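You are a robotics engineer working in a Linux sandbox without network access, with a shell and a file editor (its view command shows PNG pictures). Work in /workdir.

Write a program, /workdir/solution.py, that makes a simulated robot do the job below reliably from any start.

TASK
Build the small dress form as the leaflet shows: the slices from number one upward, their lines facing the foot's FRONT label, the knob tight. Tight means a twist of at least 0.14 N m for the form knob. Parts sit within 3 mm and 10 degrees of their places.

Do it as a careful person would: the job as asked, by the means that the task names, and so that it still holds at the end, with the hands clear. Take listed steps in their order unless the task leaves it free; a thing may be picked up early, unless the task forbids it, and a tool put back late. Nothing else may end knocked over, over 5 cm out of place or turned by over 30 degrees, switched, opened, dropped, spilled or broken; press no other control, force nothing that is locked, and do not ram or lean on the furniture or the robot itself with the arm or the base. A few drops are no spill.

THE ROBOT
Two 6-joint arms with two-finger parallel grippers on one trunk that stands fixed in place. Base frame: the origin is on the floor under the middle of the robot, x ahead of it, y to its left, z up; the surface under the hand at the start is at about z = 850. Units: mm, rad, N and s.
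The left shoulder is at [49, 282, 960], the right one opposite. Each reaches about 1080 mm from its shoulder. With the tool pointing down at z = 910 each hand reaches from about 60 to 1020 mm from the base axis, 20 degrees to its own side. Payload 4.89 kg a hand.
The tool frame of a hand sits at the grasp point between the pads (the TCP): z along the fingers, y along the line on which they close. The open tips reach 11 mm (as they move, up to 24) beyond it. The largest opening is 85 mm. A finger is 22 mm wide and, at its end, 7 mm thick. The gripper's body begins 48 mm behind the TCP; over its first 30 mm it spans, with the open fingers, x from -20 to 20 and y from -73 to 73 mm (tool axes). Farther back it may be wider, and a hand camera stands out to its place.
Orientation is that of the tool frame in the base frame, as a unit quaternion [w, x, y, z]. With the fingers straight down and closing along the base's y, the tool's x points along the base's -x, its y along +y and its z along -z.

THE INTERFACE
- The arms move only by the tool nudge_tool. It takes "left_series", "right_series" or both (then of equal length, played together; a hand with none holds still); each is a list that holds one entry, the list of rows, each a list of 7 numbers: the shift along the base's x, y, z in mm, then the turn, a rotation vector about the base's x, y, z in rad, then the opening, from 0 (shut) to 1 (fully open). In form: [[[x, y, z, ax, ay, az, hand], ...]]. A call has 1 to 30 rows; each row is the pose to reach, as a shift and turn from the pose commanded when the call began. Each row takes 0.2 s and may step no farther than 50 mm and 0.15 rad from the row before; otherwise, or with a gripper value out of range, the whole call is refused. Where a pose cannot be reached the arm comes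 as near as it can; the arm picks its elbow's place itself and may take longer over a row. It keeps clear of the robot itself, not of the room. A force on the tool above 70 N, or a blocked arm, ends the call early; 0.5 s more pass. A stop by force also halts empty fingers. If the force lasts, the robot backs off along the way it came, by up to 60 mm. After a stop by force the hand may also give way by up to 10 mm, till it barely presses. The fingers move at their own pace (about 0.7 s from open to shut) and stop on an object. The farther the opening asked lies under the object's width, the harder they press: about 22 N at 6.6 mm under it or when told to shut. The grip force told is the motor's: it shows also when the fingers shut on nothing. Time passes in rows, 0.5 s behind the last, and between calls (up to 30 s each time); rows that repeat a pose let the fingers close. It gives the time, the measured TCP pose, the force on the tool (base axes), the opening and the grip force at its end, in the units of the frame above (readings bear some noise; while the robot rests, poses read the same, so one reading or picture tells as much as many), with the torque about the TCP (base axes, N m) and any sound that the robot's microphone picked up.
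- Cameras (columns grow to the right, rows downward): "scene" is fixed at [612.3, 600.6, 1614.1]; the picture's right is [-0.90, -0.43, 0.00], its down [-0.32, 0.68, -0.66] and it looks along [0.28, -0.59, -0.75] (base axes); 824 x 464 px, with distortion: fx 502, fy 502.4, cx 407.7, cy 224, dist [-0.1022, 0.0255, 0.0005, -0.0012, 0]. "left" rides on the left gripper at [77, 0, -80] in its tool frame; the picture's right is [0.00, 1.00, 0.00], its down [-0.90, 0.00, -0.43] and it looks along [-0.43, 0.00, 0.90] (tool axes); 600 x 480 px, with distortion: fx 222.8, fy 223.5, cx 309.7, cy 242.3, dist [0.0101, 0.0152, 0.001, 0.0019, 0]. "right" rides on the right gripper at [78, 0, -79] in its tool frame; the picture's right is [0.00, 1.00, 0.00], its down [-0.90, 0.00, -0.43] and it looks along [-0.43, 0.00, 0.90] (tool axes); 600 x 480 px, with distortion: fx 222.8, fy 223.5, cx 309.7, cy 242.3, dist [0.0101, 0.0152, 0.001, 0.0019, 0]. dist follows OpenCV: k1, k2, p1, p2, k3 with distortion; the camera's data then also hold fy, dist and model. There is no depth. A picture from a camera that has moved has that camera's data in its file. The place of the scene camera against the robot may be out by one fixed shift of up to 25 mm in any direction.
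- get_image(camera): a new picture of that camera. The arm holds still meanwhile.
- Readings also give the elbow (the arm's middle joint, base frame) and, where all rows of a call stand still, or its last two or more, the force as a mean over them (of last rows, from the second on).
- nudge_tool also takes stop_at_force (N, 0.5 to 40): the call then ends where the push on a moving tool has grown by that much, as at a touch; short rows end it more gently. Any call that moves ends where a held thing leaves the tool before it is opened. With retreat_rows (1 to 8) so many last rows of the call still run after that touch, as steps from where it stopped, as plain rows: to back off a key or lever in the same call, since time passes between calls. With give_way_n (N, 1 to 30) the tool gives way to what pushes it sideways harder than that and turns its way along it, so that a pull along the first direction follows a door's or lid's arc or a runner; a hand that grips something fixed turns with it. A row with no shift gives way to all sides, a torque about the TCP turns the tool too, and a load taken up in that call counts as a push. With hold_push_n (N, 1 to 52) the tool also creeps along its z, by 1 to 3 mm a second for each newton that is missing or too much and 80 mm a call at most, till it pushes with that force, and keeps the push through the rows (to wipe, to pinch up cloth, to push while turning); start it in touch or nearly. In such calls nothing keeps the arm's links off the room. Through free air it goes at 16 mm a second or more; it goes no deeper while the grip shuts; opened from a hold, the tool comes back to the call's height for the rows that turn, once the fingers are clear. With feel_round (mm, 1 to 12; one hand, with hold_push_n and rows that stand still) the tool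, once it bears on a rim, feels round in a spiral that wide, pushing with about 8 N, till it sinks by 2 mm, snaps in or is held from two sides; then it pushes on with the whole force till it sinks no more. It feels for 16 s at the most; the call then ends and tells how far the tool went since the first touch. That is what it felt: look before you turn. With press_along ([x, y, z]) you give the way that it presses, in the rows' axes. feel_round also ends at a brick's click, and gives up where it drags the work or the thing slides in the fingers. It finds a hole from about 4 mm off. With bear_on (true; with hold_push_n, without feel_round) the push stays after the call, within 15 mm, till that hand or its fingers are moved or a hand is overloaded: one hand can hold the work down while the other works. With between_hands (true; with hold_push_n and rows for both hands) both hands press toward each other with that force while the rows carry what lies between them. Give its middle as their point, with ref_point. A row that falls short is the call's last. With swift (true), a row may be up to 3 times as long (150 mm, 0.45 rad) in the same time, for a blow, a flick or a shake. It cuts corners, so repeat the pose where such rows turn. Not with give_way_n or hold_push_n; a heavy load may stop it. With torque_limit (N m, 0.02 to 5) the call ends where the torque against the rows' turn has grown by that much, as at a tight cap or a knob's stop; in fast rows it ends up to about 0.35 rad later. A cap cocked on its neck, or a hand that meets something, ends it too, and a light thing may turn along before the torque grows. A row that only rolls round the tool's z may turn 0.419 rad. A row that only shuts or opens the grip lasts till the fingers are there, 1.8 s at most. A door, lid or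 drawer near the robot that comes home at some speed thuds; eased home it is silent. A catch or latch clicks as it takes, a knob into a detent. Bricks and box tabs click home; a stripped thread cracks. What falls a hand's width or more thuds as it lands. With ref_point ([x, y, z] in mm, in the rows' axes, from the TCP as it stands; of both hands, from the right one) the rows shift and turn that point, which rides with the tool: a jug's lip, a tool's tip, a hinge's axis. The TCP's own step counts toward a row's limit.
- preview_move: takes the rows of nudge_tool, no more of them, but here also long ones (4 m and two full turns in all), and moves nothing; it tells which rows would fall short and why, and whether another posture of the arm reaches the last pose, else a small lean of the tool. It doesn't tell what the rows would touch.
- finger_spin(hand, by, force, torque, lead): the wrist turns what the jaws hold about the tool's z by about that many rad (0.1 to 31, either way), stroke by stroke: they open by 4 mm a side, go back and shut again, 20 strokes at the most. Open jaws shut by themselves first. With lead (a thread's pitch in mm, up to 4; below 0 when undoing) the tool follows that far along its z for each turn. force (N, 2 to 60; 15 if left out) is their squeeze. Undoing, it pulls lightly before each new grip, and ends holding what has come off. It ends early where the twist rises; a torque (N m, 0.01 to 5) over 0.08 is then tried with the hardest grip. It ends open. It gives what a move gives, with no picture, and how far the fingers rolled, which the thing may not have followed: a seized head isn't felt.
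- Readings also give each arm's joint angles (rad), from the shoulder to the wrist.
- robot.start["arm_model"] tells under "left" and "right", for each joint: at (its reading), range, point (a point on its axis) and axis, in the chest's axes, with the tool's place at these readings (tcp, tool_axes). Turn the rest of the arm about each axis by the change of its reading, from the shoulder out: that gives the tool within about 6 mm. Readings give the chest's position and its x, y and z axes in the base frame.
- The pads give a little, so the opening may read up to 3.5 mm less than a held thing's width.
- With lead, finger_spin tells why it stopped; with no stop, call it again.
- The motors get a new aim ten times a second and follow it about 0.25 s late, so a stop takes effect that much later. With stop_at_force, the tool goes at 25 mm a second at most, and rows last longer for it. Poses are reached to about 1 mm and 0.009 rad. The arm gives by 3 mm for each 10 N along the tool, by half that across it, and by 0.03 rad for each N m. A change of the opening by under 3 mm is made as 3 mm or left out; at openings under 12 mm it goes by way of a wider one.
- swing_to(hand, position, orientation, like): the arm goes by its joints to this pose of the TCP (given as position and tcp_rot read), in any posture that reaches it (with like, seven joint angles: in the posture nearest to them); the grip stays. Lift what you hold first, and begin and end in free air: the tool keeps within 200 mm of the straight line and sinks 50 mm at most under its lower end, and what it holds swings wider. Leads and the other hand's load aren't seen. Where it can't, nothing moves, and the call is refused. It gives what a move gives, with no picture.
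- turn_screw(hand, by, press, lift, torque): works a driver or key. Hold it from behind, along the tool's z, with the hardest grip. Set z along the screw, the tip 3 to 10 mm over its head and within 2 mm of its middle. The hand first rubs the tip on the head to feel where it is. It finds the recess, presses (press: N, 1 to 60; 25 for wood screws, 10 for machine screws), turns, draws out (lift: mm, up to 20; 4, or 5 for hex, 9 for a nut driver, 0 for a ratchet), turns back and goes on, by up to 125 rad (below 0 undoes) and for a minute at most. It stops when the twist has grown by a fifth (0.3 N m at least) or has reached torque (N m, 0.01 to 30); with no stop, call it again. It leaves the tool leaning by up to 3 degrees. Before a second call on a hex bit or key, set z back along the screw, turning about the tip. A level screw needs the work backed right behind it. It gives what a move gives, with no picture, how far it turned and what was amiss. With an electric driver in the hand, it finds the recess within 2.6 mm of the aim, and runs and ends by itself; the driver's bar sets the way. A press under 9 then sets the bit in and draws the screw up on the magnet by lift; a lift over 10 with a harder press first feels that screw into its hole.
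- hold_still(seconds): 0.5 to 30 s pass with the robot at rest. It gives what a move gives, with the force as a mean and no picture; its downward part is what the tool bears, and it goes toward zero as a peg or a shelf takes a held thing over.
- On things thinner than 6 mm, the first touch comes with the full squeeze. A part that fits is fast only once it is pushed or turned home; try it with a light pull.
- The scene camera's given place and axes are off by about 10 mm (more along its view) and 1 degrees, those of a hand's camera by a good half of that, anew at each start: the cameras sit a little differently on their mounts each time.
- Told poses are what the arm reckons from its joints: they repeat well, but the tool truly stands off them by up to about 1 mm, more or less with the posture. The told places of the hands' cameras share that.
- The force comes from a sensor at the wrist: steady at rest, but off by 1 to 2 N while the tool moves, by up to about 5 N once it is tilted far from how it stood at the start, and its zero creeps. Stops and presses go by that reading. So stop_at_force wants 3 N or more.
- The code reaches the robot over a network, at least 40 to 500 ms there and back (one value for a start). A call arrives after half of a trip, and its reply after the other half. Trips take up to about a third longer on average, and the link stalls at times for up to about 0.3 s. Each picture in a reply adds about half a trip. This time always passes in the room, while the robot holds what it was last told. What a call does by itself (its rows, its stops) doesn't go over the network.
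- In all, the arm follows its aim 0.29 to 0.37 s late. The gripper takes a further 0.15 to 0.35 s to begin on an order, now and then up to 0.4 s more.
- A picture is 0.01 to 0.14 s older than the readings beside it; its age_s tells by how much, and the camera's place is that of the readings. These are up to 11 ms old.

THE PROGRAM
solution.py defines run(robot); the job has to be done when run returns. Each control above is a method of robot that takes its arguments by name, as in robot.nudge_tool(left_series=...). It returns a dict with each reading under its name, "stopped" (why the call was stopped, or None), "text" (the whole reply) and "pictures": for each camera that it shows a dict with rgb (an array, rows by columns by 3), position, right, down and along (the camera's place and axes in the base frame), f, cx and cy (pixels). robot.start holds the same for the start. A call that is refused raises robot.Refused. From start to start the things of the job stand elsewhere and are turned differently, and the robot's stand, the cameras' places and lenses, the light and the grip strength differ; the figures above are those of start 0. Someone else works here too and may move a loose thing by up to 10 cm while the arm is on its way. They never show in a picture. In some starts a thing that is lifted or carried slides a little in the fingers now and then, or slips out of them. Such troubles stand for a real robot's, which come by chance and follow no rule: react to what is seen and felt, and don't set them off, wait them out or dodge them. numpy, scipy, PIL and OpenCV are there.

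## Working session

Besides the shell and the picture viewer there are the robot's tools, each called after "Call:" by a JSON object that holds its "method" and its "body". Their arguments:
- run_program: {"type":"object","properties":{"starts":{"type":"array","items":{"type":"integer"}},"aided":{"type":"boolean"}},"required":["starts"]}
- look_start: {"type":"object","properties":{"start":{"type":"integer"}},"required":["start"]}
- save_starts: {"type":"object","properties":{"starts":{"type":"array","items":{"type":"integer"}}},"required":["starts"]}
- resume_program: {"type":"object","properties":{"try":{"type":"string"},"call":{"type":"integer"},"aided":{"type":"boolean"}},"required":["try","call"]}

Start 0 reads:
time_s: 0.0
left_position: [502.1, 248.9, 1153.7]
left_tcp_rot: [0.0, 0.0, 1.0, 0.0]
left_force: [0.0, 0.0, 0.0]
left_ft_torque: [0.0, 0.0, 0.0]
left_width: 85.3
left_grip_force: 0.0
left_joint angles: [0.082, -0.087, 0.0, 1.627, 1.539, 1.571, 0.082]
left_elbow: [22.0, 416.0, 1383.0]
right_position: [637.2, -236.9, 1103.2]
right_tcp_rot: [0.0, 0.0, 1.0, 0.0]
right_force: [0.0, 0.0, 0.0]
right_ft_torque: [0.0, 0.0, 0.0]
right_width: 85.3
right_grip_force: 0.1
right_joint angles: [0.084, 0.236, 0.0, 1.407, 1.644, 1.571, 0.084]
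right_elbow: [158.0, -404.9, 1373.0]
chest position: [0.1, 0.0, 960.0]
chest axes: [[1.0, 0.0, 0.0], [0.0, 1.0, 0.0], [0.0, 0.0, 1.0]]
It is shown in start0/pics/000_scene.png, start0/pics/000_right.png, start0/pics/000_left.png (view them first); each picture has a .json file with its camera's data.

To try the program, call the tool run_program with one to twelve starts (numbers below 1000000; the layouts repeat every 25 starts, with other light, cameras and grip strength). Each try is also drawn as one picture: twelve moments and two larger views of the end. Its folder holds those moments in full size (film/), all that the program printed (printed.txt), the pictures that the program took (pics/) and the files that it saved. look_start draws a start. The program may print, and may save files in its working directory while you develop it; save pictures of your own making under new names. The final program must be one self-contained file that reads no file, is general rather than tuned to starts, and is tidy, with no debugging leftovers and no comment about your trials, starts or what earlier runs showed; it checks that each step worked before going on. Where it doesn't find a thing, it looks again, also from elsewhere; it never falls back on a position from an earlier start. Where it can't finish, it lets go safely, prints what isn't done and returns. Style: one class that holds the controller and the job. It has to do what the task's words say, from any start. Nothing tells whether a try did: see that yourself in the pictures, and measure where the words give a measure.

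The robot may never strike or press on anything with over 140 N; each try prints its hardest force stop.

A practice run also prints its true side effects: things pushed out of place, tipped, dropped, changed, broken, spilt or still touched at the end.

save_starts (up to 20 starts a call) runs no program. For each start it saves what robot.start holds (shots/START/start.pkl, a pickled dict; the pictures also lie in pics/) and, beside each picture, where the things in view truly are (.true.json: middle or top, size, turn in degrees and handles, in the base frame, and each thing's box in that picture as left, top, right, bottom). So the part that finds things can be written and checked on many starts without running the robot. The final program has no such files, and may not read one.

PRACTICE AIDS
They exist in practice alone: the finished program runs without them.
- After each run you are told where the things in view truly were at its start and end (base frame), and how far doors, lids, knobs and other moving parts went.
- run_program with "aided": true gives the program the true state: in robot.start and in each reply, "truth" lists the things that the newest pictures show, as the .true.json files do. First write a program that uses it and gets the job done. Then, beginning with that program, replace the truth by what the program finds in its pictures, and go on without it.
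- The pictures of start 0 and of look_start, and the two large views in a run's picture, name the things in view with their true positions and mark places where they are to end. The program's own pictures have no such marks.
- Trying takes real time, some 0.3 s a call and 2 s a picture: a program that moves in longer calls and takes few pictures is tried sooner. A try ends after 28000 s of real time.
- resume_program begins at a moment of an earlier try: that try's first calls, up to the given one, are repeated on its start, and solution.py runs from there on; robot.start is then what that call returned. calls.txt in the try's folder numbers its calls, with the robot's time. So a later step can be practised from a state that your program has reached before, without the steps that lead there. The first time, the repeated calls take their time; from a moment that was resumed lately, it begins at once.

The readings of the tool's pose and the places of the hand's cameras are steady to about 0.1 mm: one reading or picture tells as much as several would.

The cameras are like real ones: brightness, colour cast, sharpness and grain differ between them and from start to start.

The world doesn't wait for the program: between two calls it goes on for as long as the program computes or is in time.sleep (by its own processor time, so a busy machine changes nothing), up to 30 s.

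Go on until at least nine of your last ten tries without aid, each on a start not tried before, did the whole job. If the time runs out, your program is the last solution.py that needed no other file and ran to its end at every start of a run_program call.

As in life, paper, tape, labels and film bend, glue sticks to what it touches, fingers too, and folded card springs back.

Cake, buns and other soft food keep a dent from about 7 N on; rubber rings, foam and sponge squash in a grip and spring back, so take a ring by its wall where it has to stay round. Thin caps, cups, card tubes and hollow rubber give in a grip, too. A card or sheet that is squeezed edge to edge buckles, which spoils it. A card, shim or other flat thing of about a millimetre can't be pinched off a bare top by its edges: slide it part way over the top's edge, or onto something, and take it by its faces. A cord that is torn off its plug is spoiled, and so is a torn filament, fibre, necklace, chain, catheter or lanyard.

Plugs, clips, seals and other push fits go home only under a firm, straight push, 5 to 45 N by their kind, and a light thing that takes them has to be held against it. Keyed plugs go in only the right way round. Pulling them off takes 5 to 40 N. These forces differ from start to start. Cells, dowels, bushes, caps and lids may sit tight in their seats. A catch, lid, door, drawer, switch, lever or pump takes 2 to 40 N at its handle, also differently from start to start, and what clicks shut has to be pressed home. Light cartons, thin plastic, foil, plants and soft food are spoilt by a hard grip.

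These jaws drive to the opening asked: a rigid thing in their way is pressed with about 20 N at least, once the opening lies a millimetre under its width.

```bash
cd /workdir; ls -laR . | head -50; cat start0/pics/*.json; nproc; free -g; python3 -c "import cv2, scipy, numpy; print(cv2.__version__, scipy.__version__, numpy.__version__)"
```

```text
.:
total 16
drwxr-xr-x  4 agent agent 4096 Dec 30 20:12 .
drwxr-xr-x 22 root  root  4096 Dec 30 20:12 ..
drwxr-xr-x  2 agent agent 4096 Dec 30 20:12 pics
drwxr-xr-x  3 agent agent 4096 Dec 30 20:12 start0

./pics:
total 8
drwxr-xr-x 2 agent agent 4096 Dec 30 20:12 .
drwxr-xr-x 4 agent agent 4096 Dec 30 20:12 ..

./start0:
total 12
drwxr-xr-x 3 agent agent 4096 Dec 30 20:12 .
drwxr-xr-x 4 agent agent 4096 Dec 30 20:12 ..
drwxr-xr-x 2 agent agent 4096 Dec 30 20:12 pics

./start0/pics:
total 1452
drwxr-xr-x 2 agent agent   4096 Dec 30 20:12 .
drwxr-xr-x 3 agent agent   4096 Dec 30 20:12 ..
-rw-r--r-- 1 agent agent    270 Jan  1  1970 000_left.json
-rw-r--r-- 1 agent agent 424442 Jan  1  1970 000_left.png
-rw-r--r-- 1 agent agent    269 Jan  1  1970 000_right.json
-rw-r--r-- 1 agent agent 395283 Jan  1  1970 000_right.png
-rw-r--r-- 1 agent agent    274 Jan  1  1970 000_scene.json
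-rw-r--r-- 1 agent agent 641060 Jan  1  1970 000_scene.png
{"position": [424.7, 248.7, 1233.1], "right": [0.0006, 1.0, -0.0016], "down": [0.9023, 0.0001, 0.4313], "along": [0.4313, -0.0016, -0.9023], "f": 222.8, "cx": 309.7, "cy": 242.3, "fy": 223.5, "dist": [0.0101, 0.0152, 0.001, 0.0019, 0], "model": "radial", "age_s": 0.022}{"position": [559.1, -236.8, 1182.6], "right": [0.0001, 1.0, -0.0009], "down": [0.902, 0.0003, 0.4317], "along": [0.4317, -0.0009, -0.902], "f": 222.8, "cx": 309.7, "cy": 242.3, "fy": 223.5, "dist": [0.0101, 0.0152, 0.001, 0.0019, 0], "model": "radial", "age_s": 0.043}{"position": [612.3, 600.6, 1614.1], "right": [-0.903, -0.4297, 0.0], "down": [-0.3234, 0.6795, -0.6585], "along": [0.283, -0.5946, -0.7526], "f": 502.0, "cx": 407.7, "cy": 224.0, "fy": 502.4, "dist": [-0.1022, 0.0255, 0.0005, -0.0012, 0], "model": "radial", "age_s": 0.024}2
               total        used        free      shared  buff/cache   available
Mem:               3           0           3           0           0           3
Swap:              0           0           0
4.12.0 1.16.1 2.3.5
```

View /workdir/start0/pics/000_scene.png

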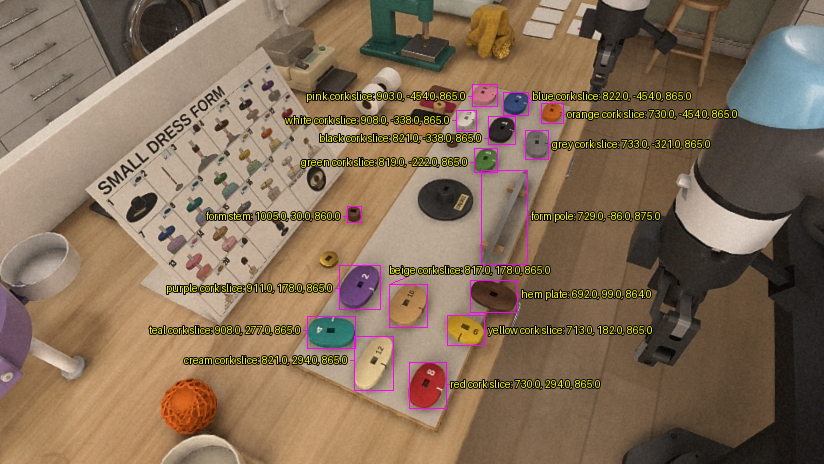

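View /workdir/start0/pics/000_right.png

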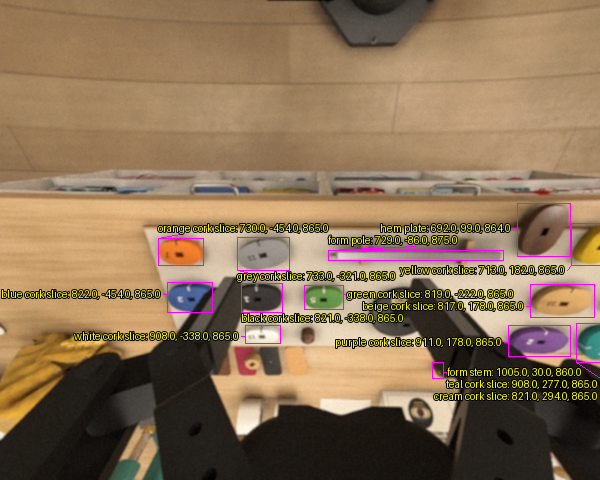

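View /workdir/start0/pics/000_left.png

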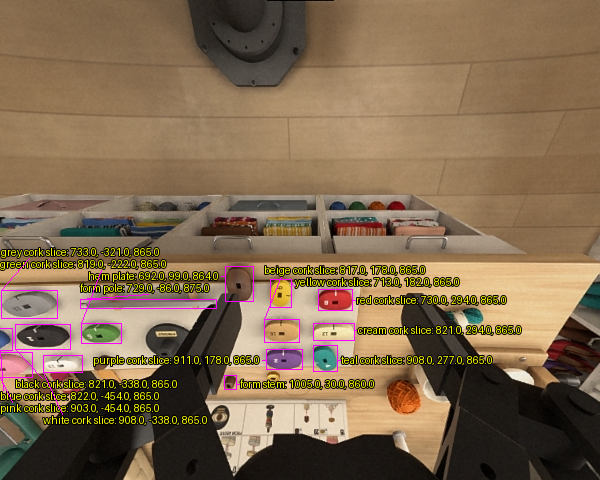

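Call:
{"method": "save_starts", "body": {"starts": [0,1,2,3,4,5,6,7,8,9,10,11,12,13,14,15,16,17,18,19]}}

```text
shots/0: start.pkl, pics/000_scene.true.json, pics/000_right.true.json, pics/000_left.true.json
shots/1: start.pkl, pics/000_scene.true.json, pics/000_right.true.json, pics/000_left.true.json
shots/2: start.pkl, pics/000_scene.true.json, pics/000_right.true.json, pics/000_left.true.json
shots/3: start.pkl, pics/000_scene.true.json, pics/000_right.true.json, pics/000_left.true.json
shots/4: start.pkl, pics/000_scene.true.json, pics/000_right.true.json, pics/000_left.true.json
shots/5: start.pkl, pics/000_scene.true.json, pics/000_right.true.json, pics/000_left.true.json
shots/6: start.pkl, pics/000_scene.true.json, pics/000_right.true.json, pics/000_left.true.json
shots/7: start.pkl, pics/000_scene.true.json, pics/000_right.true.json, pics/000_left.true.json
shots/8: start.pkl, pics/000_scene.true.json, pics/000_right.true.json, pics/000_left.true.json
shots/9: start.pkl, pics/000_scene.true.json, pics/000_right.true.json, pics/000_left.true.json
shots/10: start.pkl, pics/000_scene.true.json, pics/000_right.true.json, pics/000_left.true.json
shots/11: start.pkl, pics/000_scene.true.json, pics/000_right.true.json, pics/000_left.true.json
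shots/12: start.pkl, pics/000_scene.true.json, pics/000_right.true.json, pics/000_left.true.json
shots/13: start.pkl, pics/000_scene.true.json, pics/000_right.true.json, pics/000_left.true.json
shots/14: start.pkl, pics/000_scene.true.json, pics/000_right.true.json, pics/000_left.true.json
shots/15: start.pkl, pics/000_scene.true.json, pics/000_right.true.json, pics/000_left.true.json
shots/16: start.pkl, pics/000_scene.true.json, pics/000_right.true.json, pics/000_left.true.json
shots/17: start.pkl, pics/000_scene.true.json, pics/000_right.true.json, pics/000_left.true.json
shots/18: start.pkl, pics/000_scene.true.json, pics/000_right.true.json, pics/000_left.true.json
shots/19: start.pkl, pics/000_scene.true.json, pics/000_right.true.json, pics/000_left.true.json
```

Call:
{"method": "look_start", "body": {"start": 1}}

```text
time_s: 0.0
left_position: [600.2, 220.5, 1120.7]
left_tcp_rot: [-0.001, 0.0, 1.0, 0.0]
left_force: [0.0, 0.0, 0.0]
left_ft_torque: [0.0, 0.0, 0.0]
left_width: 85.0
left_grip_force: 0.1
left_joint angles: [0.119, 0.162, 0.0, 1.45, 1.611, 1.571, 0.119]
left_elbow: [127.1, 404.8, 1379.0]
right_position: [501.9, -250.9, 1153.6]
right_tcp_rot: [0.001, 0.0, 1.0, 0.0]
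right_force: [0.0, 0.0, 0.0]
right_ft_torque: [0.0, 0.0, 0.0]
right_width: 85.0
right_grip_force: 0.0
right_joint angles: [0.079, -0.091, 0.0, 1.63, 1.541, 1.573, 0.079]
right_elbow: [21.1, -415.9, 1383.1]
chest position: [0.1, 0.0, 959.8]
chest axes: [[1.0, 0.0, 0.0], [0.0, 1.0, 0.0], [0.0, 0.0, 1.0]]
pictures: runs/002_start1/pics/000_scene.png, runs/002_start1/pics/000_right.png, runs/002_start1/pics/000_left.png
```

Call:
{"method": "save_starts", "body": {"starts": [20,21,22,23,24]}}

```text
shots/20: start.pkl, pics/000_scene.true.json, pics/000_right.true.json, pics/000_left.true.json
shots/21: start.pkl, pics/000_scene.true.json, pics/000_right.true.json, pics/000_left.true.json
shots/22: start.pkl, pics/000_scene.true.json, pics/000_right.true.json, pics/000_left.true.json
shots/23: start.pkl, pics/000_scene.true.json, pics/000_right.true.json, pics/000_left.true.json
shots/24: start.pkl, pics/000_scene.true.json, pics/000_right.true.json, pics/000_left.true.json
```

```bash
cd /workdir; ls -R shots/0; cat shots/0/pics/000_scene.true.json; python3 -c "
import pickle
d=pickle.load(open('shots/0/start.pkl','rb'))
for k,v in d.items():
    if k=='pictures':
        for c,p in v.items(): print(c,{a:(b if a!='rgb' else b.shape) for a,b in p.items()})
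    else: print(k,repr(v))
"
```

```text
shots/0:
pics
start.pkl

shots/0/pics:
000_left.json
000_left.png
000_left.true.json
000_right.json
000_right.png
000_right.true.json
000_scene.json
000_scene.png
000_scene.true.json
{"time_s": 0.0, "things": [{"name": "form pole", "centre": [729.0, -86.0, 875.0], "size": [12.0, 8.0, 264.0], "yaw": 0.0, "tilt": 90, "foot_top_z": [871.0, 879.0], "box": [481, 170, 527, 264]}, {"name": "form stem", "centre": [1005.0, 30.0, 860.0], "size": [27.0, 27.0, 20.0], "yaw": -168.0, "tilt": 0, "foot_top_z": [850.0, 870.0], "box": [347, 206, 361, 222]}, {"name": "hem plate", "centre": [692.0, 99.0, 864.0], "size": [80.0, 50.0, 10.0], "yaw": -180.0, "tilt": 0, "foot_top_z": [859.0, 869.0], "box": [470, 280, 517, 312]}, {"name": "black cork slice", "centre": [821.0, -338.0, 865.0], "size": [84.0, 54.0, 13.0], "yaw": -90.0, "tilt": 0, "foot_top_z": [859.0, 872.0], "box": [488, 116, 515, 144]}, {"name": "purple cork slice", "centre": [911.0, 178.0, 865.0], "size": [87.0, 57.0, 13.0], "yaw": -90.0, "tilt": 0, "foot_top_z": [859.0, 872.0], "box": [339, 265, 380, 309]}, {"name": "blue cork slice", "centre": [822.0, -454.0, 865.0], "size": [84.0, 55.0, 13.0], "yaw": -90.0, "tilt": 0, "foot_top_z": [859.0, 872.0], "box": [503, 92, 528, 115]}, {"name": "teal cork slice", "centre": [908.0, 277.0, 865.0], "size": [77.0, 50.0, 13.0], "yaw": 22.0, "tilt": 0, "foot_top_z": [859.0, 872.0], "box": [307, 316, 355, 348]}, {"name": "green cork slice", "centre": [819.0, -222.0, 865.0], "size": [68.0, 44.0, 13.0], "yaw": -90.0, "tilt": 0, "foot_top_z": [859.0, 872.0], "box": [474, 148, 497, 172]}, {"name": "yellow cork slice", "centre": [713.0, 182.0, 865.0], "size": [62.0, 41.0, 13.0], "yaw": 175.0, "tilt": 0, "foot_top_z": [859.0, 872.0], "box": [447, 315, 484, 345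]}, {"name": "orange cork slice", "centre": [730.0, -454.0, 865.0], "size": [65.0, 43.0, 13.0], "yaw": -90.0, "tilt": 0, "foot_top_z": [859.0, 872.0], "box": [541, 103, 563, 123]}, {"name": "red cork slice", "centre": [730.0, 294.0, 865.0], "size": [70.0, 48.0, 13.0], "yaw": -90.0, "tilt": 0, "foot_top_z": [859.0, 872.0], "box": [409, 362, 446, 408]}, {"name": "pink cork slice", "centre": [903.0, -454.0, 865.0], "size": [75.0, 56.0, 13.0], "yaw": -90.0, "tilt": 0, "foot_top_z": [859.0, 872.0], "box": [472, 84, 497, 106]}, {"name": "beige cork slice", "centre": [817.0, 178.0, 865.0], "size": [78.0, 56.0, 13.0], "yaw": -90.0, "tilt": 0, "foot_top_z": [859.0, 872.0], "box": [389, 284, 427, 327]}, {"name": "grey cork slice", "centre": [733.0, -321.0, 865.0], "size": [84.0, 50.0, 13.0], "yaw": -76.0, "tilt": 0, "foot_top_z": [859.0, 872.0], "box": [525, 130, 548, 159]}, {"name": "cream cork slice", "centre": [821.0, 294.0, 865.0], "size": [90.0, 42.0, 13.0], "yaw": -90.0, "tilt": 0, "foot_top_z": [859.0, 872.0], "box": [354, 336, 393, 390]}, {"name": "white cork slice", "centre": [908.0, -338.0, 865.0], "size": [66.0, 35.0, 13.0], "yaw": -90.0, "tilt": 0, "foot_top_z": [859.0, 872.0], "box": [456, 110, 476, 131]}]}stopped None
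text 'time_s: 0.0\nleft_position: [502.1, 248.9, 1153.7]\nleft_tcp_rot: [0.0, 0.0, 1.0, 0.0]\nleft_force: [0.0, 0.0, 0.0]\nleft_ft_torque: [0.0, 0.0, 0.0]\nleft_width: 85.3\nleft_grip_force: 0.0\nleft_joint angles: [0.082, -0.087, 0.0, 1.627, 1.539, 1.571, 0.082]\nleft_elbow: [22.0, 416.0, 1383.0]\nright_position: [637.2, -236.9, 1103.2]\nright_tcp_rot: [0.0, 0.0, 1.0, 0.0]\nright_force: [0.0, 0.0, 0.0]\nright_ft_torque: [0.0, 0.0, 0.0]\nright_width: 85.3\nright_grip_force: 0.1\nright_joint angles: [0.084, 0.236, 0.0, 1.407, 1.644, 1.571, 0.084]\nright_elbow: [158.0, -404.9, 1373.0]\nchest position: [0.1, 0.0, 960.0]\nchest axes: [[1.0, 0.0, 0.0], [0.0, 1.0, 0.0], [0.0, 0.0, 1.0]]'
time_s 0.0
left_position [502.1, 248.9, 1153.7]
left_tcp_rot [0.0, 0.0, 1.0, 0.0]
left_force [0.0, 0.0, 0.0]
left_ft_torque [0.0, 0.0, 0.0]
left_width 85.3
left_grip_force 0.0
left_joint angles [0.082, -0.087, 0.0, 1.627, 1.539, 1.571, 0.082]
left_elbow [22.0, 416.0, 1383.0]
right_position [637.2, -236.9, 1103.2]
right_tcp_rot [0.0, 0.0, 1.0, 0.0]
right_force [0.0, 0.0, 0.0]
right_ft_torque [0.0, 0.0, 0.0]
right_width 85.3
right_grip_force 0.1
right_joint angles [0.084, 0.236, 0.0, 1.407, 1.644, 1.571, 0.084]
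right_elbow [158.0, -404.9, 1373.0]
chest position [0.1, 0.0, 960.0]
chest axes [[1.0, 0.0, 0.0], [0.0, 1.0, 0.0], [0.0, 0.0, 1.0]]
scene {'position': array([ 612.3,  600.6, 1614.1]), 'right': array([-0.903 , -0.4297,  0.    ]), 'down': array([-0.3234,  0.6795, -0.6585]), 'along': array([ 0.283 , -0.5946, -0.7526]), 'f': 502.0, 'cx': 407.7, 'cy': 224.0, 'fy': 502.4, 'dist': array([-0.1022,  0.0255,  0.0005, -0.0012,  0.    ]), 'model': 'radial', 'age_s': 0.024, 'rgb': (464, 824, 3)}
right {'position': array([ 559.1, -236.8, 1182.6]), 'right': array([ 1.e-04,  1.e+00, -9.e-04]), 'down': array([9.020e-01, 3.000e-04, 4.317e-01]), 'along': array([ 4.317e-01, -9.000e-04, -9.020e-01]), 'f': 222.8, 'cx': 309.7, 'cy': 242.3, 'fy': 223.5, 'dist': array([0.0101, 0.0152, 0.001 , 0.0019, 0.    ]), 'model': 'radial', 'age_s': 0.043, 'rgb': (480, 600, 3)}
left {'position': array([ 424.7,  248.7, 1233.1]), 'right': array([ 6.0e-04,  1.0e+00, -1.6e-03]), 'down': array([9.023e-01, 1.000e-04, 4.313e-01]), 'along': array([ 0.4313, -0.0016, -0.9023]), 'f': 222.8, 'cx': 309.7, 'cy': 242.3, 'fy': 223.5, 'dist': array([0.0101, 0.0152, 0.001 , 0.0019, 0.    ]), 'model': 'radial', 'age_s': 0.022, 'rgb': (480, 600, 3)}
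arm_model {'left': {'at': [0.08255, -0.08744, 0.0, 1.6263, 1.53886, 1.57027, 0.08221], 'range': [[-2.96706, 2.96706], [-1.65806, 1.95477], [0.0, 0.0], [0.03491, 2.86234], [-1.15192, 4.76475], [-2.96706, 2.96706], [-3.05433, 3.05433]], 'point': [[60.0, 420.0, 0.0], [48.6, 282.5, 0.0], [48.6, 282.5, 0.0], [22.5, 416.1, 423.4], [412.9, 383.7, 435.9], [402.4, 257.2, 435.9], [502.1, 248.9, 335.9]], 'axis': [[0.0, 0.0, -1.0], [0.0825, 0.9966, 0.0], [0.0, 0.0, 0.0], [0.0825, 0.9966, 0.0], [-0.0825, -0.9966, 0.0], [0.9966, -0.0825, 0.0001], [-0.0001, 0.0005, 1.0]], 'slides': [False, False, False, False, False, False, False], 'tcp': [502.1, 248.8, 193.9], 'tool_axes': [[-1.0, 0.0005, -0.0001], [0.0005, 1.0, -0.0005], [0.0001, -0.0005, -1.0]]}, 'right': {'at': [0.08412, 0.23579, 0.0, 1.40691, 1.6434, 1.57097, 0.08412], 'range': [[-2.96706, 2.96706], [-1.65806, 1.95477], [0.0, 0.0], [0.03491, 2.86234], [-1.15192, 4.76475], [-2.96706, 2.96706], [-3.05433, 3.05433]], 'point': [[60.0, -420.0, 0.0], [48.4, -282.5, 0.0], [48.4, -282.5, 0.0], [158.3, -404.7, 413.2], [547.9, -371.8, 385.1], [537.3, -245.3, 385.1], [637.0, -236.9, 285.1]], 'axis': [[0.0, 0.0, 1.0], [-0.0841, 0.9965, 0.0], [0.0, 0.0, 0.0], [-0.0841, 0.9965, 0.0], [0.0841, -0.9965, 0.0], [-0.9965, -0.0841, -0.0007], [0.0007, 0.0, -1.0]], 'slides': [False, False, False, False, False, False, False], 'tcp': [637.1, -236.9, 143.1], 'tool_axes': [[-1.0, -0.0001, -0.0007], [-0.0001, 1.0, 0.0], [0.0007, 0.0, -1.0]]}}
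```

View /workdir/runs/002_start1/pics/000_scene.png

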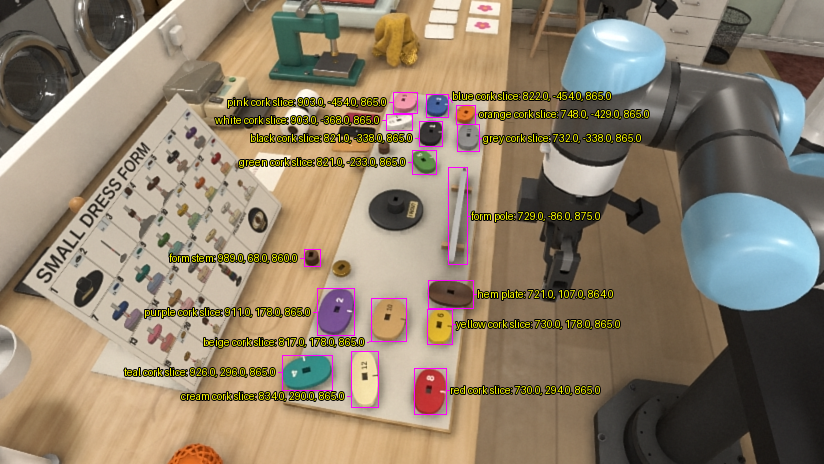

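```bash
cd /workdir; cat > tab.py <<'E'
import json,collections
T=collections.defaultdict(dict)
for s in range(25):
    for c in ['scene','left','right']:
        for t in json.load(open(f'shots/{s}/pics/000_{c}.true.json'))['things']:
            T[t['name']][s]=t
for n,d in T.items():
    print(n, len(d), set(tuple(t['size']) for t in d.values()), set(k for t in d.values() for k in t))
    print('   ',' '.join(f"{s}:({t['centre'][0]:.0f},{t['centre'][1]:.0f},{t['centre'][2]:.0f}|{t['yaw']:.0f})" for s,t in sorted(d.items())))
E
python3 tab.py
python3 -c "
from PIL import Image
im=Image.open('shots/1/pics/000_scene.png'); im.crop((20,80,500,440)).resize((1920,1440),Image.LANCZOS).save('pics/a.png')
W=Image.new('RGB',(824*2,464*3))
for i,s in enumerate([2,3,4,5,6,7]): W.paste(Image.open(f'shots/{s}/pics/000_scene.png'),((i%2)*824,(i//2)*464))
W.save('pics/b.png')
"
```

```text
form pole 25 {(12.0, 8.0, 264.0)} {'foot_top_z', 'name', 'box', 'yaw', 'tilt', 'size', 'centre'}
    0:(729,-86,875|0) 1:(729,-86,875|0) 2:(679,-136,875|0) 3:(679,14,875|0) 4:(679,-36,875|0) 5:(729,14,875|0) 6:(679,64,875|0) 7:(679,14,875|0) 8:(729,-136,875|0) 9:(729,14,875|0) 10:(679,-36,875|0) 11:(679,-35,875|0) 12:(729,-86,875|0) 13:(729,-36,875|0) 14:(729,-36,875|0) 15:(679,-86,875|0) 16:(679,64,875|0) 17:(679,64,875|0) 18:(729,-86,875|0) 19:(729,14,875|0) 20:(679,-35,875|0) 21:(679,14,875|0) 22:(679,-86,875|0) 23:(679,-185,875|0) 24:(679,15,875|0)
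form stem 25 {(27.0, 27.0, 20.0)} {'foot_top_z', 'name', 'box', 'yaw', 'tilt', 'size', 'centre'}
    0:(1005,30,860|-168) 1:(989,68,860|-81) 2:(934,103,860|8) 3:(922,121,860|-126) 4:(893,133,869|164) 5:(971,147,860|-6) 6:(932,213,860|175) 7:(845,199,869|-75) 8:(939,47,869|62) 9:(917,124,869|-87) 10:(942,93,860|61) 11:(917,97,860|165) 12:(973,142,860|51) 13:(986,165,860|71) 14:(976,93,864|-92) 15:(955,7,860|-162) 16:(951,77,860|112) 17:(950,125,860|155) 18:(996,133,860|-128) 19:(908,190,869|-90) 20:(898,85,869|151) 21:(915,194,860|133) 22:(854,62,869|144) 23:(956,28,860|-29) 24:(947,47,860|67)
hem plate 25 {(80.0, 50.0, 10.0)} {'foot_top_z', 'name', 'box', 'yaw', 'tilt', 'size', 'centre'}
    0:(692,99,864|-180) 1:(721,107,864|-1) 2:(659,-119,864|149) 3:(728,153,864|5) 4:(669,92,864|-174) 5:(738,164,864|-105) 6:(667,61,864|-134) 7:(682,173,864|127) 8:(849,44,864|-177) 9:(708,177,864|-12) 10:(736,99,864|153) 11:(686,405,863|-83) 12:(718,51,864|-28) 13:(788,87,864|130) 14:(810,88,864|-144) 15:(746,88,864|-85) 16:(770,212,864|-90) 17:(735,189,864|-117) 18:(736,-92,864|157) 19:(812,197,864|70) 20:(648,8,864|100) 21:(686,134,864|15) 22:(750,51,864|42) 23:(671,3,864|-7) 24:(741,180,864|-153)
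black cork slice 25 {(84.0, 54.0, 13.0)} {'foot_top_z', 'name', 'box', 'yaw', 'tilt', 'size', 'centre'}
    0:(821,-338,865|-90) 1:(821,-338,865|-90) 2:(771,-388,865|-90) 3:(771,-238,865|-90) 4:(771,-288,865|-90) 5:(821,-238,865|-90) 6:(771,-188,865|-90) 7:(775,-246,865|44) 8:(821,-388,865|-90) 9:(834,-239,865|165) 10:(771,-288,865|-90) 11:(771,-288,865|-90) 12:(821,-338,865|-90) 13:(821,-288,865|-90) 14:(821,-288,865|-90) 15:(771,-338,865|-90) 16:(771,-188,865|-90) 17:(771,-188,865|-90) 18:(824,-326,865|-172) 19:(821,-238,865|-90) 20:(771,-288,865|-90) 21:(771,-238,865|-90) 22:(771,-338,865|-90) 23:(771,-438,865|-90) 24:(771,-238,865|-90)
purple cork slice 25 {(87.0, 57.0, 13.0)} {'foot_top_z', 'name', 'box', 'yaw', 'tilt', 'size', 'centre'}
    0:(911,178,865|-90) 1:(911,178,865|-90) 2:(861,128,865|-90) 3:(861,278,865|-90) 4:(861,228,865|-90) 5:(911,278,865|-90) 6:(861,328,865|-90) 7:(868,261,865|-2) 8:(911,128,865|-90) 9:(911,278,865|-90) 10:(861,228,865|-90) 11:(861,228,865|-90) 12:(894,179,865|92) 13:(911,228,865|-90) 14:(911,228,865|-90) 15:(861,178,865|-90) 16:(861,328,865|-90) 17:(867,311,865|-159) 18:(911,178,865|-90) 19:(897,290,865|88) 20:(861,228,865|-90) 21:(861,278,865|-90) 22:(861,178,865|-90) 23:(861,78,865|-90) 24:(860,278,865|-90)
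blue cork slice 25 {(84.0, 55.0, 13.0)} {'foot_top_z', 'name', 'box', 'yaw', 'tilt', 'size', 'centre'}
    0:(822,-454,865|-90) 1:(822,-454,865|-90) 2:(772,-504,865|-90) 3:(772,-354,865|-90) 4:(772,-404,865|-90) 5:(822,-354,865|-90) 6:(772,-304,865|-90) 7:(772,-354,865|-90) 8:(822,-504,865|-90) 9:(822,-354,865|-90) 10:(772,-404,865|-90) 11:(772,-404,865|-90) 12:(822,-454,865|-90) 13:(822,-404,865|-90) 14:(822,-404,865|-90) 15:(772,-454,865|-90) 16:(772,-304,865|-90) 17:(772,-304,865|-90) 18:(822,-454,865|-90) 19:(822,-354,865|-90) 20:(772,-404,865|-90) 21:(772,-354,865|-90) 22:(772,-454,865|-90) 23:(772,-554,865|-90) 24:(772,-354,865|-90)
teal cork slice 25 {(77.0, 50.0, 13.0)} {'foot_top_z', 'name', 'box', 'yaw', 'tilt', 'size', 'centre'}
    0:(908,277,865|22) 1:(926,296,865|28) 2:(858,244,865|-90) 3:(858,394,865|-90) 4:(858,344,865|-90) 5:(908,394,865|-90) 6:(858,444,865|-90) 7:(858,394,865|-90) 8:(908,244,865|-90) 9:(908,394,865|-90) 10:(858,344,865|-90) 11:(858,344,865|-90) 12:(908,294,865|-90) 13:(908,344,865|-90) 14:(904,359,865|-130) 15:(858,294,865|-90) 16:(858,444,865|-90) 17:(852,462,865|-175) 18:(908,294,865|-90) 19:(908,394,865|-90) 20:(858,344,865|-90) 21:(858,394,865|-90) 22:(858,294,865|-90) 23:(876,205,865|81) 24:(858,394,865|-90)
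green cork slice 25 {(68.0, 44.0, 13.0)} {'foot_top_z', 'name', 'box', 'yaw', 'tilt', 'size', 'centre'}
    0:(819,-222,865|-90) 1:(821,-233,865|-54) 2:(769,-272,865|-90) 3:(759,-146,865|19) 4:(769,-172,865|-90) 5:(810,-157,865|178) 6:(769,-72,865|-90) 7:(761,-147,865|-2) 8:(819,-272,865|-90) 9:(831,-133,865|11) 10:(760,-155,865|114) 11:(769,-172,865|-90) 12:(819,-222,865|-90) 13:(801,-161,865|-138) 14:(819,-172,865|-90) 15:(769,-222,865|-90) 16:(754,-76,865|111) 17:(769,-72,865|-90) 18:(822,-233,865|92) 19:(827,-140,865|70) 20:(769,-172,865|-90) 21:(762,-104,865|76) 22:(769,-222,865|-90) 23:(769,-322,865|-90) 24:(787,-137,865|-53)
yellow cork slice 25 {(62.0, 41.0, 13.0)} {'foot_top_z', 'name', 'box', 'yaw', 'tilt', 'size', 'centre'}
    0:(713,182,865|175) 1:(730,178,865|-90) 2:(670,121,865|20) 3:(680,278,865|-90) 4:(680,228,865|-90) 5:(750,270,865|95) 6:(680,328,865|-90) 7:(680,278,865|-90) 8:(723,123,865|118) 9:(730,278,865|-90) 10:(680,228,865|-90) 11:(680,228,865|-90) 12:(730,178,865|-90) 13:(730,228,865|-90) 14:(730,228,865|-90) 15:(680,178,865|-90) 16:(680,328,865|-90) 17:(680,328,865|-90) 18:(730,178,865|-90) 19:(730,278,865|-90) 20:(680,228,865|-90) 21:(679,258,865|135) 22:(680,178,865|-90) 23:(680,78,865|-90) 24:(680,278,865|-90)
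orange cork slice 25 {(65.0, 43.0, 13.0)} {'foot_top_z', 'name', 'box', 'yaw', 'tilt', 'size', 'centre'}
    0:(730,-454,865|-90) 1:(748,-429,865|75) 2:(680,-482,865|-173) 3:(663,-344,865|-117) 4:(680,-404,865|-90) 5:(730,-354,865|-90) 6:(680,-304,865|-90) 7:(680,-354,865|-90) 8:(730,-504,865|-90) 9:(730,-354,865|-90) 10:(666,-397,865|0) 11:(680,-404,865|-90) 12:(746,-439,865|-68) 13:(730,-404,865|-90) 14:(730,-404,865|-90) 15:(680,-454,865|-90) 16:(688,-283,865|-38) 17:(692,-285,865|-119) 18:(730,-454,865|-90) 19:(730,-354,865|-90) 20:(664,-394,865|-121) 21:(680,-354,865|-90) 22:(680,-454,865|-90) 23:(680,-554,865|-90) 24:(680,-354,865|-90)
red cork slice 25 {(70.0, 48.0, 13.0)} {'foot_top_z', 'name', 'box', 'yaw', 'tilt', 'size', 'centre'}
    0:(730,294,865|-90) 1:(730,294,865|-90) 2:(680,244,865|-90) 3:(680,394,865|-90) 4:(693,354,865|164) 5:(730,394,865|-90) 6:(668,435,865|-47) 7:(680,394,865|-90) 8:(730,244,865|-90) 9:(730,394,865|-90) 10:(667,325,865|93) 11:(678,322,865|-2) 12:(730,294,865|-90) 13:(731,326,865|-174) 14:(747,354,865|10) 15:(680,294,865|-90) 16:(680,444,865|-90) 17:(680,444,865|-90) 18:(730,294,865|-90) 19:(741,397,865|-130) 20:(673,362,865|179) 21:(677,414,865|157) 22:(680,272,865|28) 23:(682,209,865|-141) 24:(680,394,865|-90)
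pink cork slice 25 {(75.0, 56.0, 13.0)} {'foot_top_z', 'name', 'box', 'yaw', 'tilt', 'size', 'centre'}
    0:(903,-454,865|-90) 1:(903,-454,865|-90) 2:(853,-504,865|-90) 3:(853,-354,865|-90) 4:(853,-404,865|-90) 5:(898,-350,865|89) 6:(853,-304,865|-90) 7:(853,-354,865|-90) 8:(903,-504,865|-90) 9:(903,-354,865|-90) 10:(853,-404,865|-90) 11:(861,-389,865|-132) 12:(903,-454,865|-90) 13:(903,-404,865|-90) 14:(903,-404,865|-90) 15:(853,-454,865|-90) 16:(853,-304,865|-90) 17:(853,-304,865|-90) 18:(903,-454,865|-90) 19:(903,-354,865|-90) 20:(853,-404,865|-90) 21:(853,-354,865|-90) 22:(853,-454,865|-90) 23:(853,-554,865|-90) 24:(853,-354,865|-90)
beige cork slice 25 {(78.0, 56.0, 13.0)} {'foot_top_z', 'name', 'box', 'yaw', 'tilt', 'size', 'centre'}
    0:(817,178,865|-90) 1:(817,178,865|-90) 2:(767,128,865|-90) 3:(767,278,865|-90) 4:(767,228,865|-90) 5:(817,278,865|-90) 6:(767,328,865|-90) 7:(767,278,865|-90) 8:(817,128,865|-90) 9:(830,268,865|106) 10:(759,232,865|85) 11:(767,228,865|-90) 12:(817,178,865|-90) 13:(817,228,865|-90) 14:(817,228,865|-90) 15:(764,198,865|72) 16:(767,328,865|-90) 17:(755,316,865|-102) 18:(817,178,865|-90) 19:(814,302,865|-177) 20:(767,228,865|-90) 21:(782,276,865|-97) 22:(767,178,865|-90) 23:(767,78,865|-90) 24:(767,278,865|-90)
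grey cork slice 25 {(84.0, 50.0, 13.0)} {'foot_top_z', 'name', 'box', 'yaw', 'tilt', 'size', 'centre'}
    0:(733,-321,865|-76) 1:(732,-338,865|-90) 2:(669,-369,865|153) 3:(682,-238,865|-90) 4:(682,-288,865|-90) 5:(732,-238,865|-90) 6:(682,-188,865|-90) 7:(682,-238,865|-90) 8:(726,-401,865|7) 9:(732,-238,865|-90) 10:(686,-269,865|96) 11:(669,-274,865|75) 12:(732,-338,865|-90) 13:(715,-293,865|124) 14:(732,-288,865|-90) 15:(682,-338,865|-90) 16:(682,-188,865|-90) 17:(682,-188,865|-90) 18:(732,-338,865|-90) 19:(732,-238,865|-90) 20:(682,-288,865|-90) 21:(682,-238,865|-90) 22:(672,-336,865|107) 23:(682,-438,865|-90) 24:(682,-238,865|-90)
cream cork slice 25 {(90.0, 42.0, 13.0)} {'foot_top_z', 'name', 'box', 'yaw', 'tilt', 'size', 'centre'}
    0:(821,294,865|-90) 1:(834,290,865|-74) 2:(771,244,865|-90) 3:(771,394,865|-90) 4:(771,344,865|-90) 5:(821,394,865|-90) 6:(769,461,865|47) 7:(768,423,865|149) 8:(822,261,865|-173) 9:(821,394,865|-90) 10:(771,344,865|-90) 11:(771,344,865|-90) 12:(821,294,865|-90) 13:(821,344,865|-90) 14:(821,344,865|-90) 15:(776,328,865|121) 16:(767,426,865|-32) 17:(771,444,865|-90) 18:(821,294,865|-90) 19:(821,394,865|-90) 20:(771,344,865|-90) 21:(771,394,865|-90) 22:(771,294,865|-90) 23:(783,217,865|-103) 24:(771,394,865|-90)
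white cork slice 25 {(66.0, 35.0, 13.0)} {'foot_top_z', 'name', 'box', 'yaw', 'tilt', 'size', 'centre'}
    0:(908,-338,865|-90) 1:(903,-368,865|35) 2:(850,-359,865|-38) 3:(858,-238,865|-90) 4:(858,-288,865|-90) 5:(915,-265,865|24) 6:(856,-218,865|139) 7:(858,-238,865|-90) 8:(897,-402,865|-47) 9:(928,-257,865|176) 10:(858,-288,865|-90) 11:(859,-288,865|-90) 12:(900,-314,865|48) 13:(897,-307,865|41) 14:(908,-288,865|-90) 15:(850,-370,865|92) 16:(858,-208,865|106) 17:(858,-188,865|-90) 18:(908,-338,865|-90) 19:(916,-250,865|176) 20:(858,-288,865|-90) 21:(858,-238,865|-90) 22:(858,-338,865|-90) 23:(859,-438,865|-90) 24:(871,-230,865|68)
```

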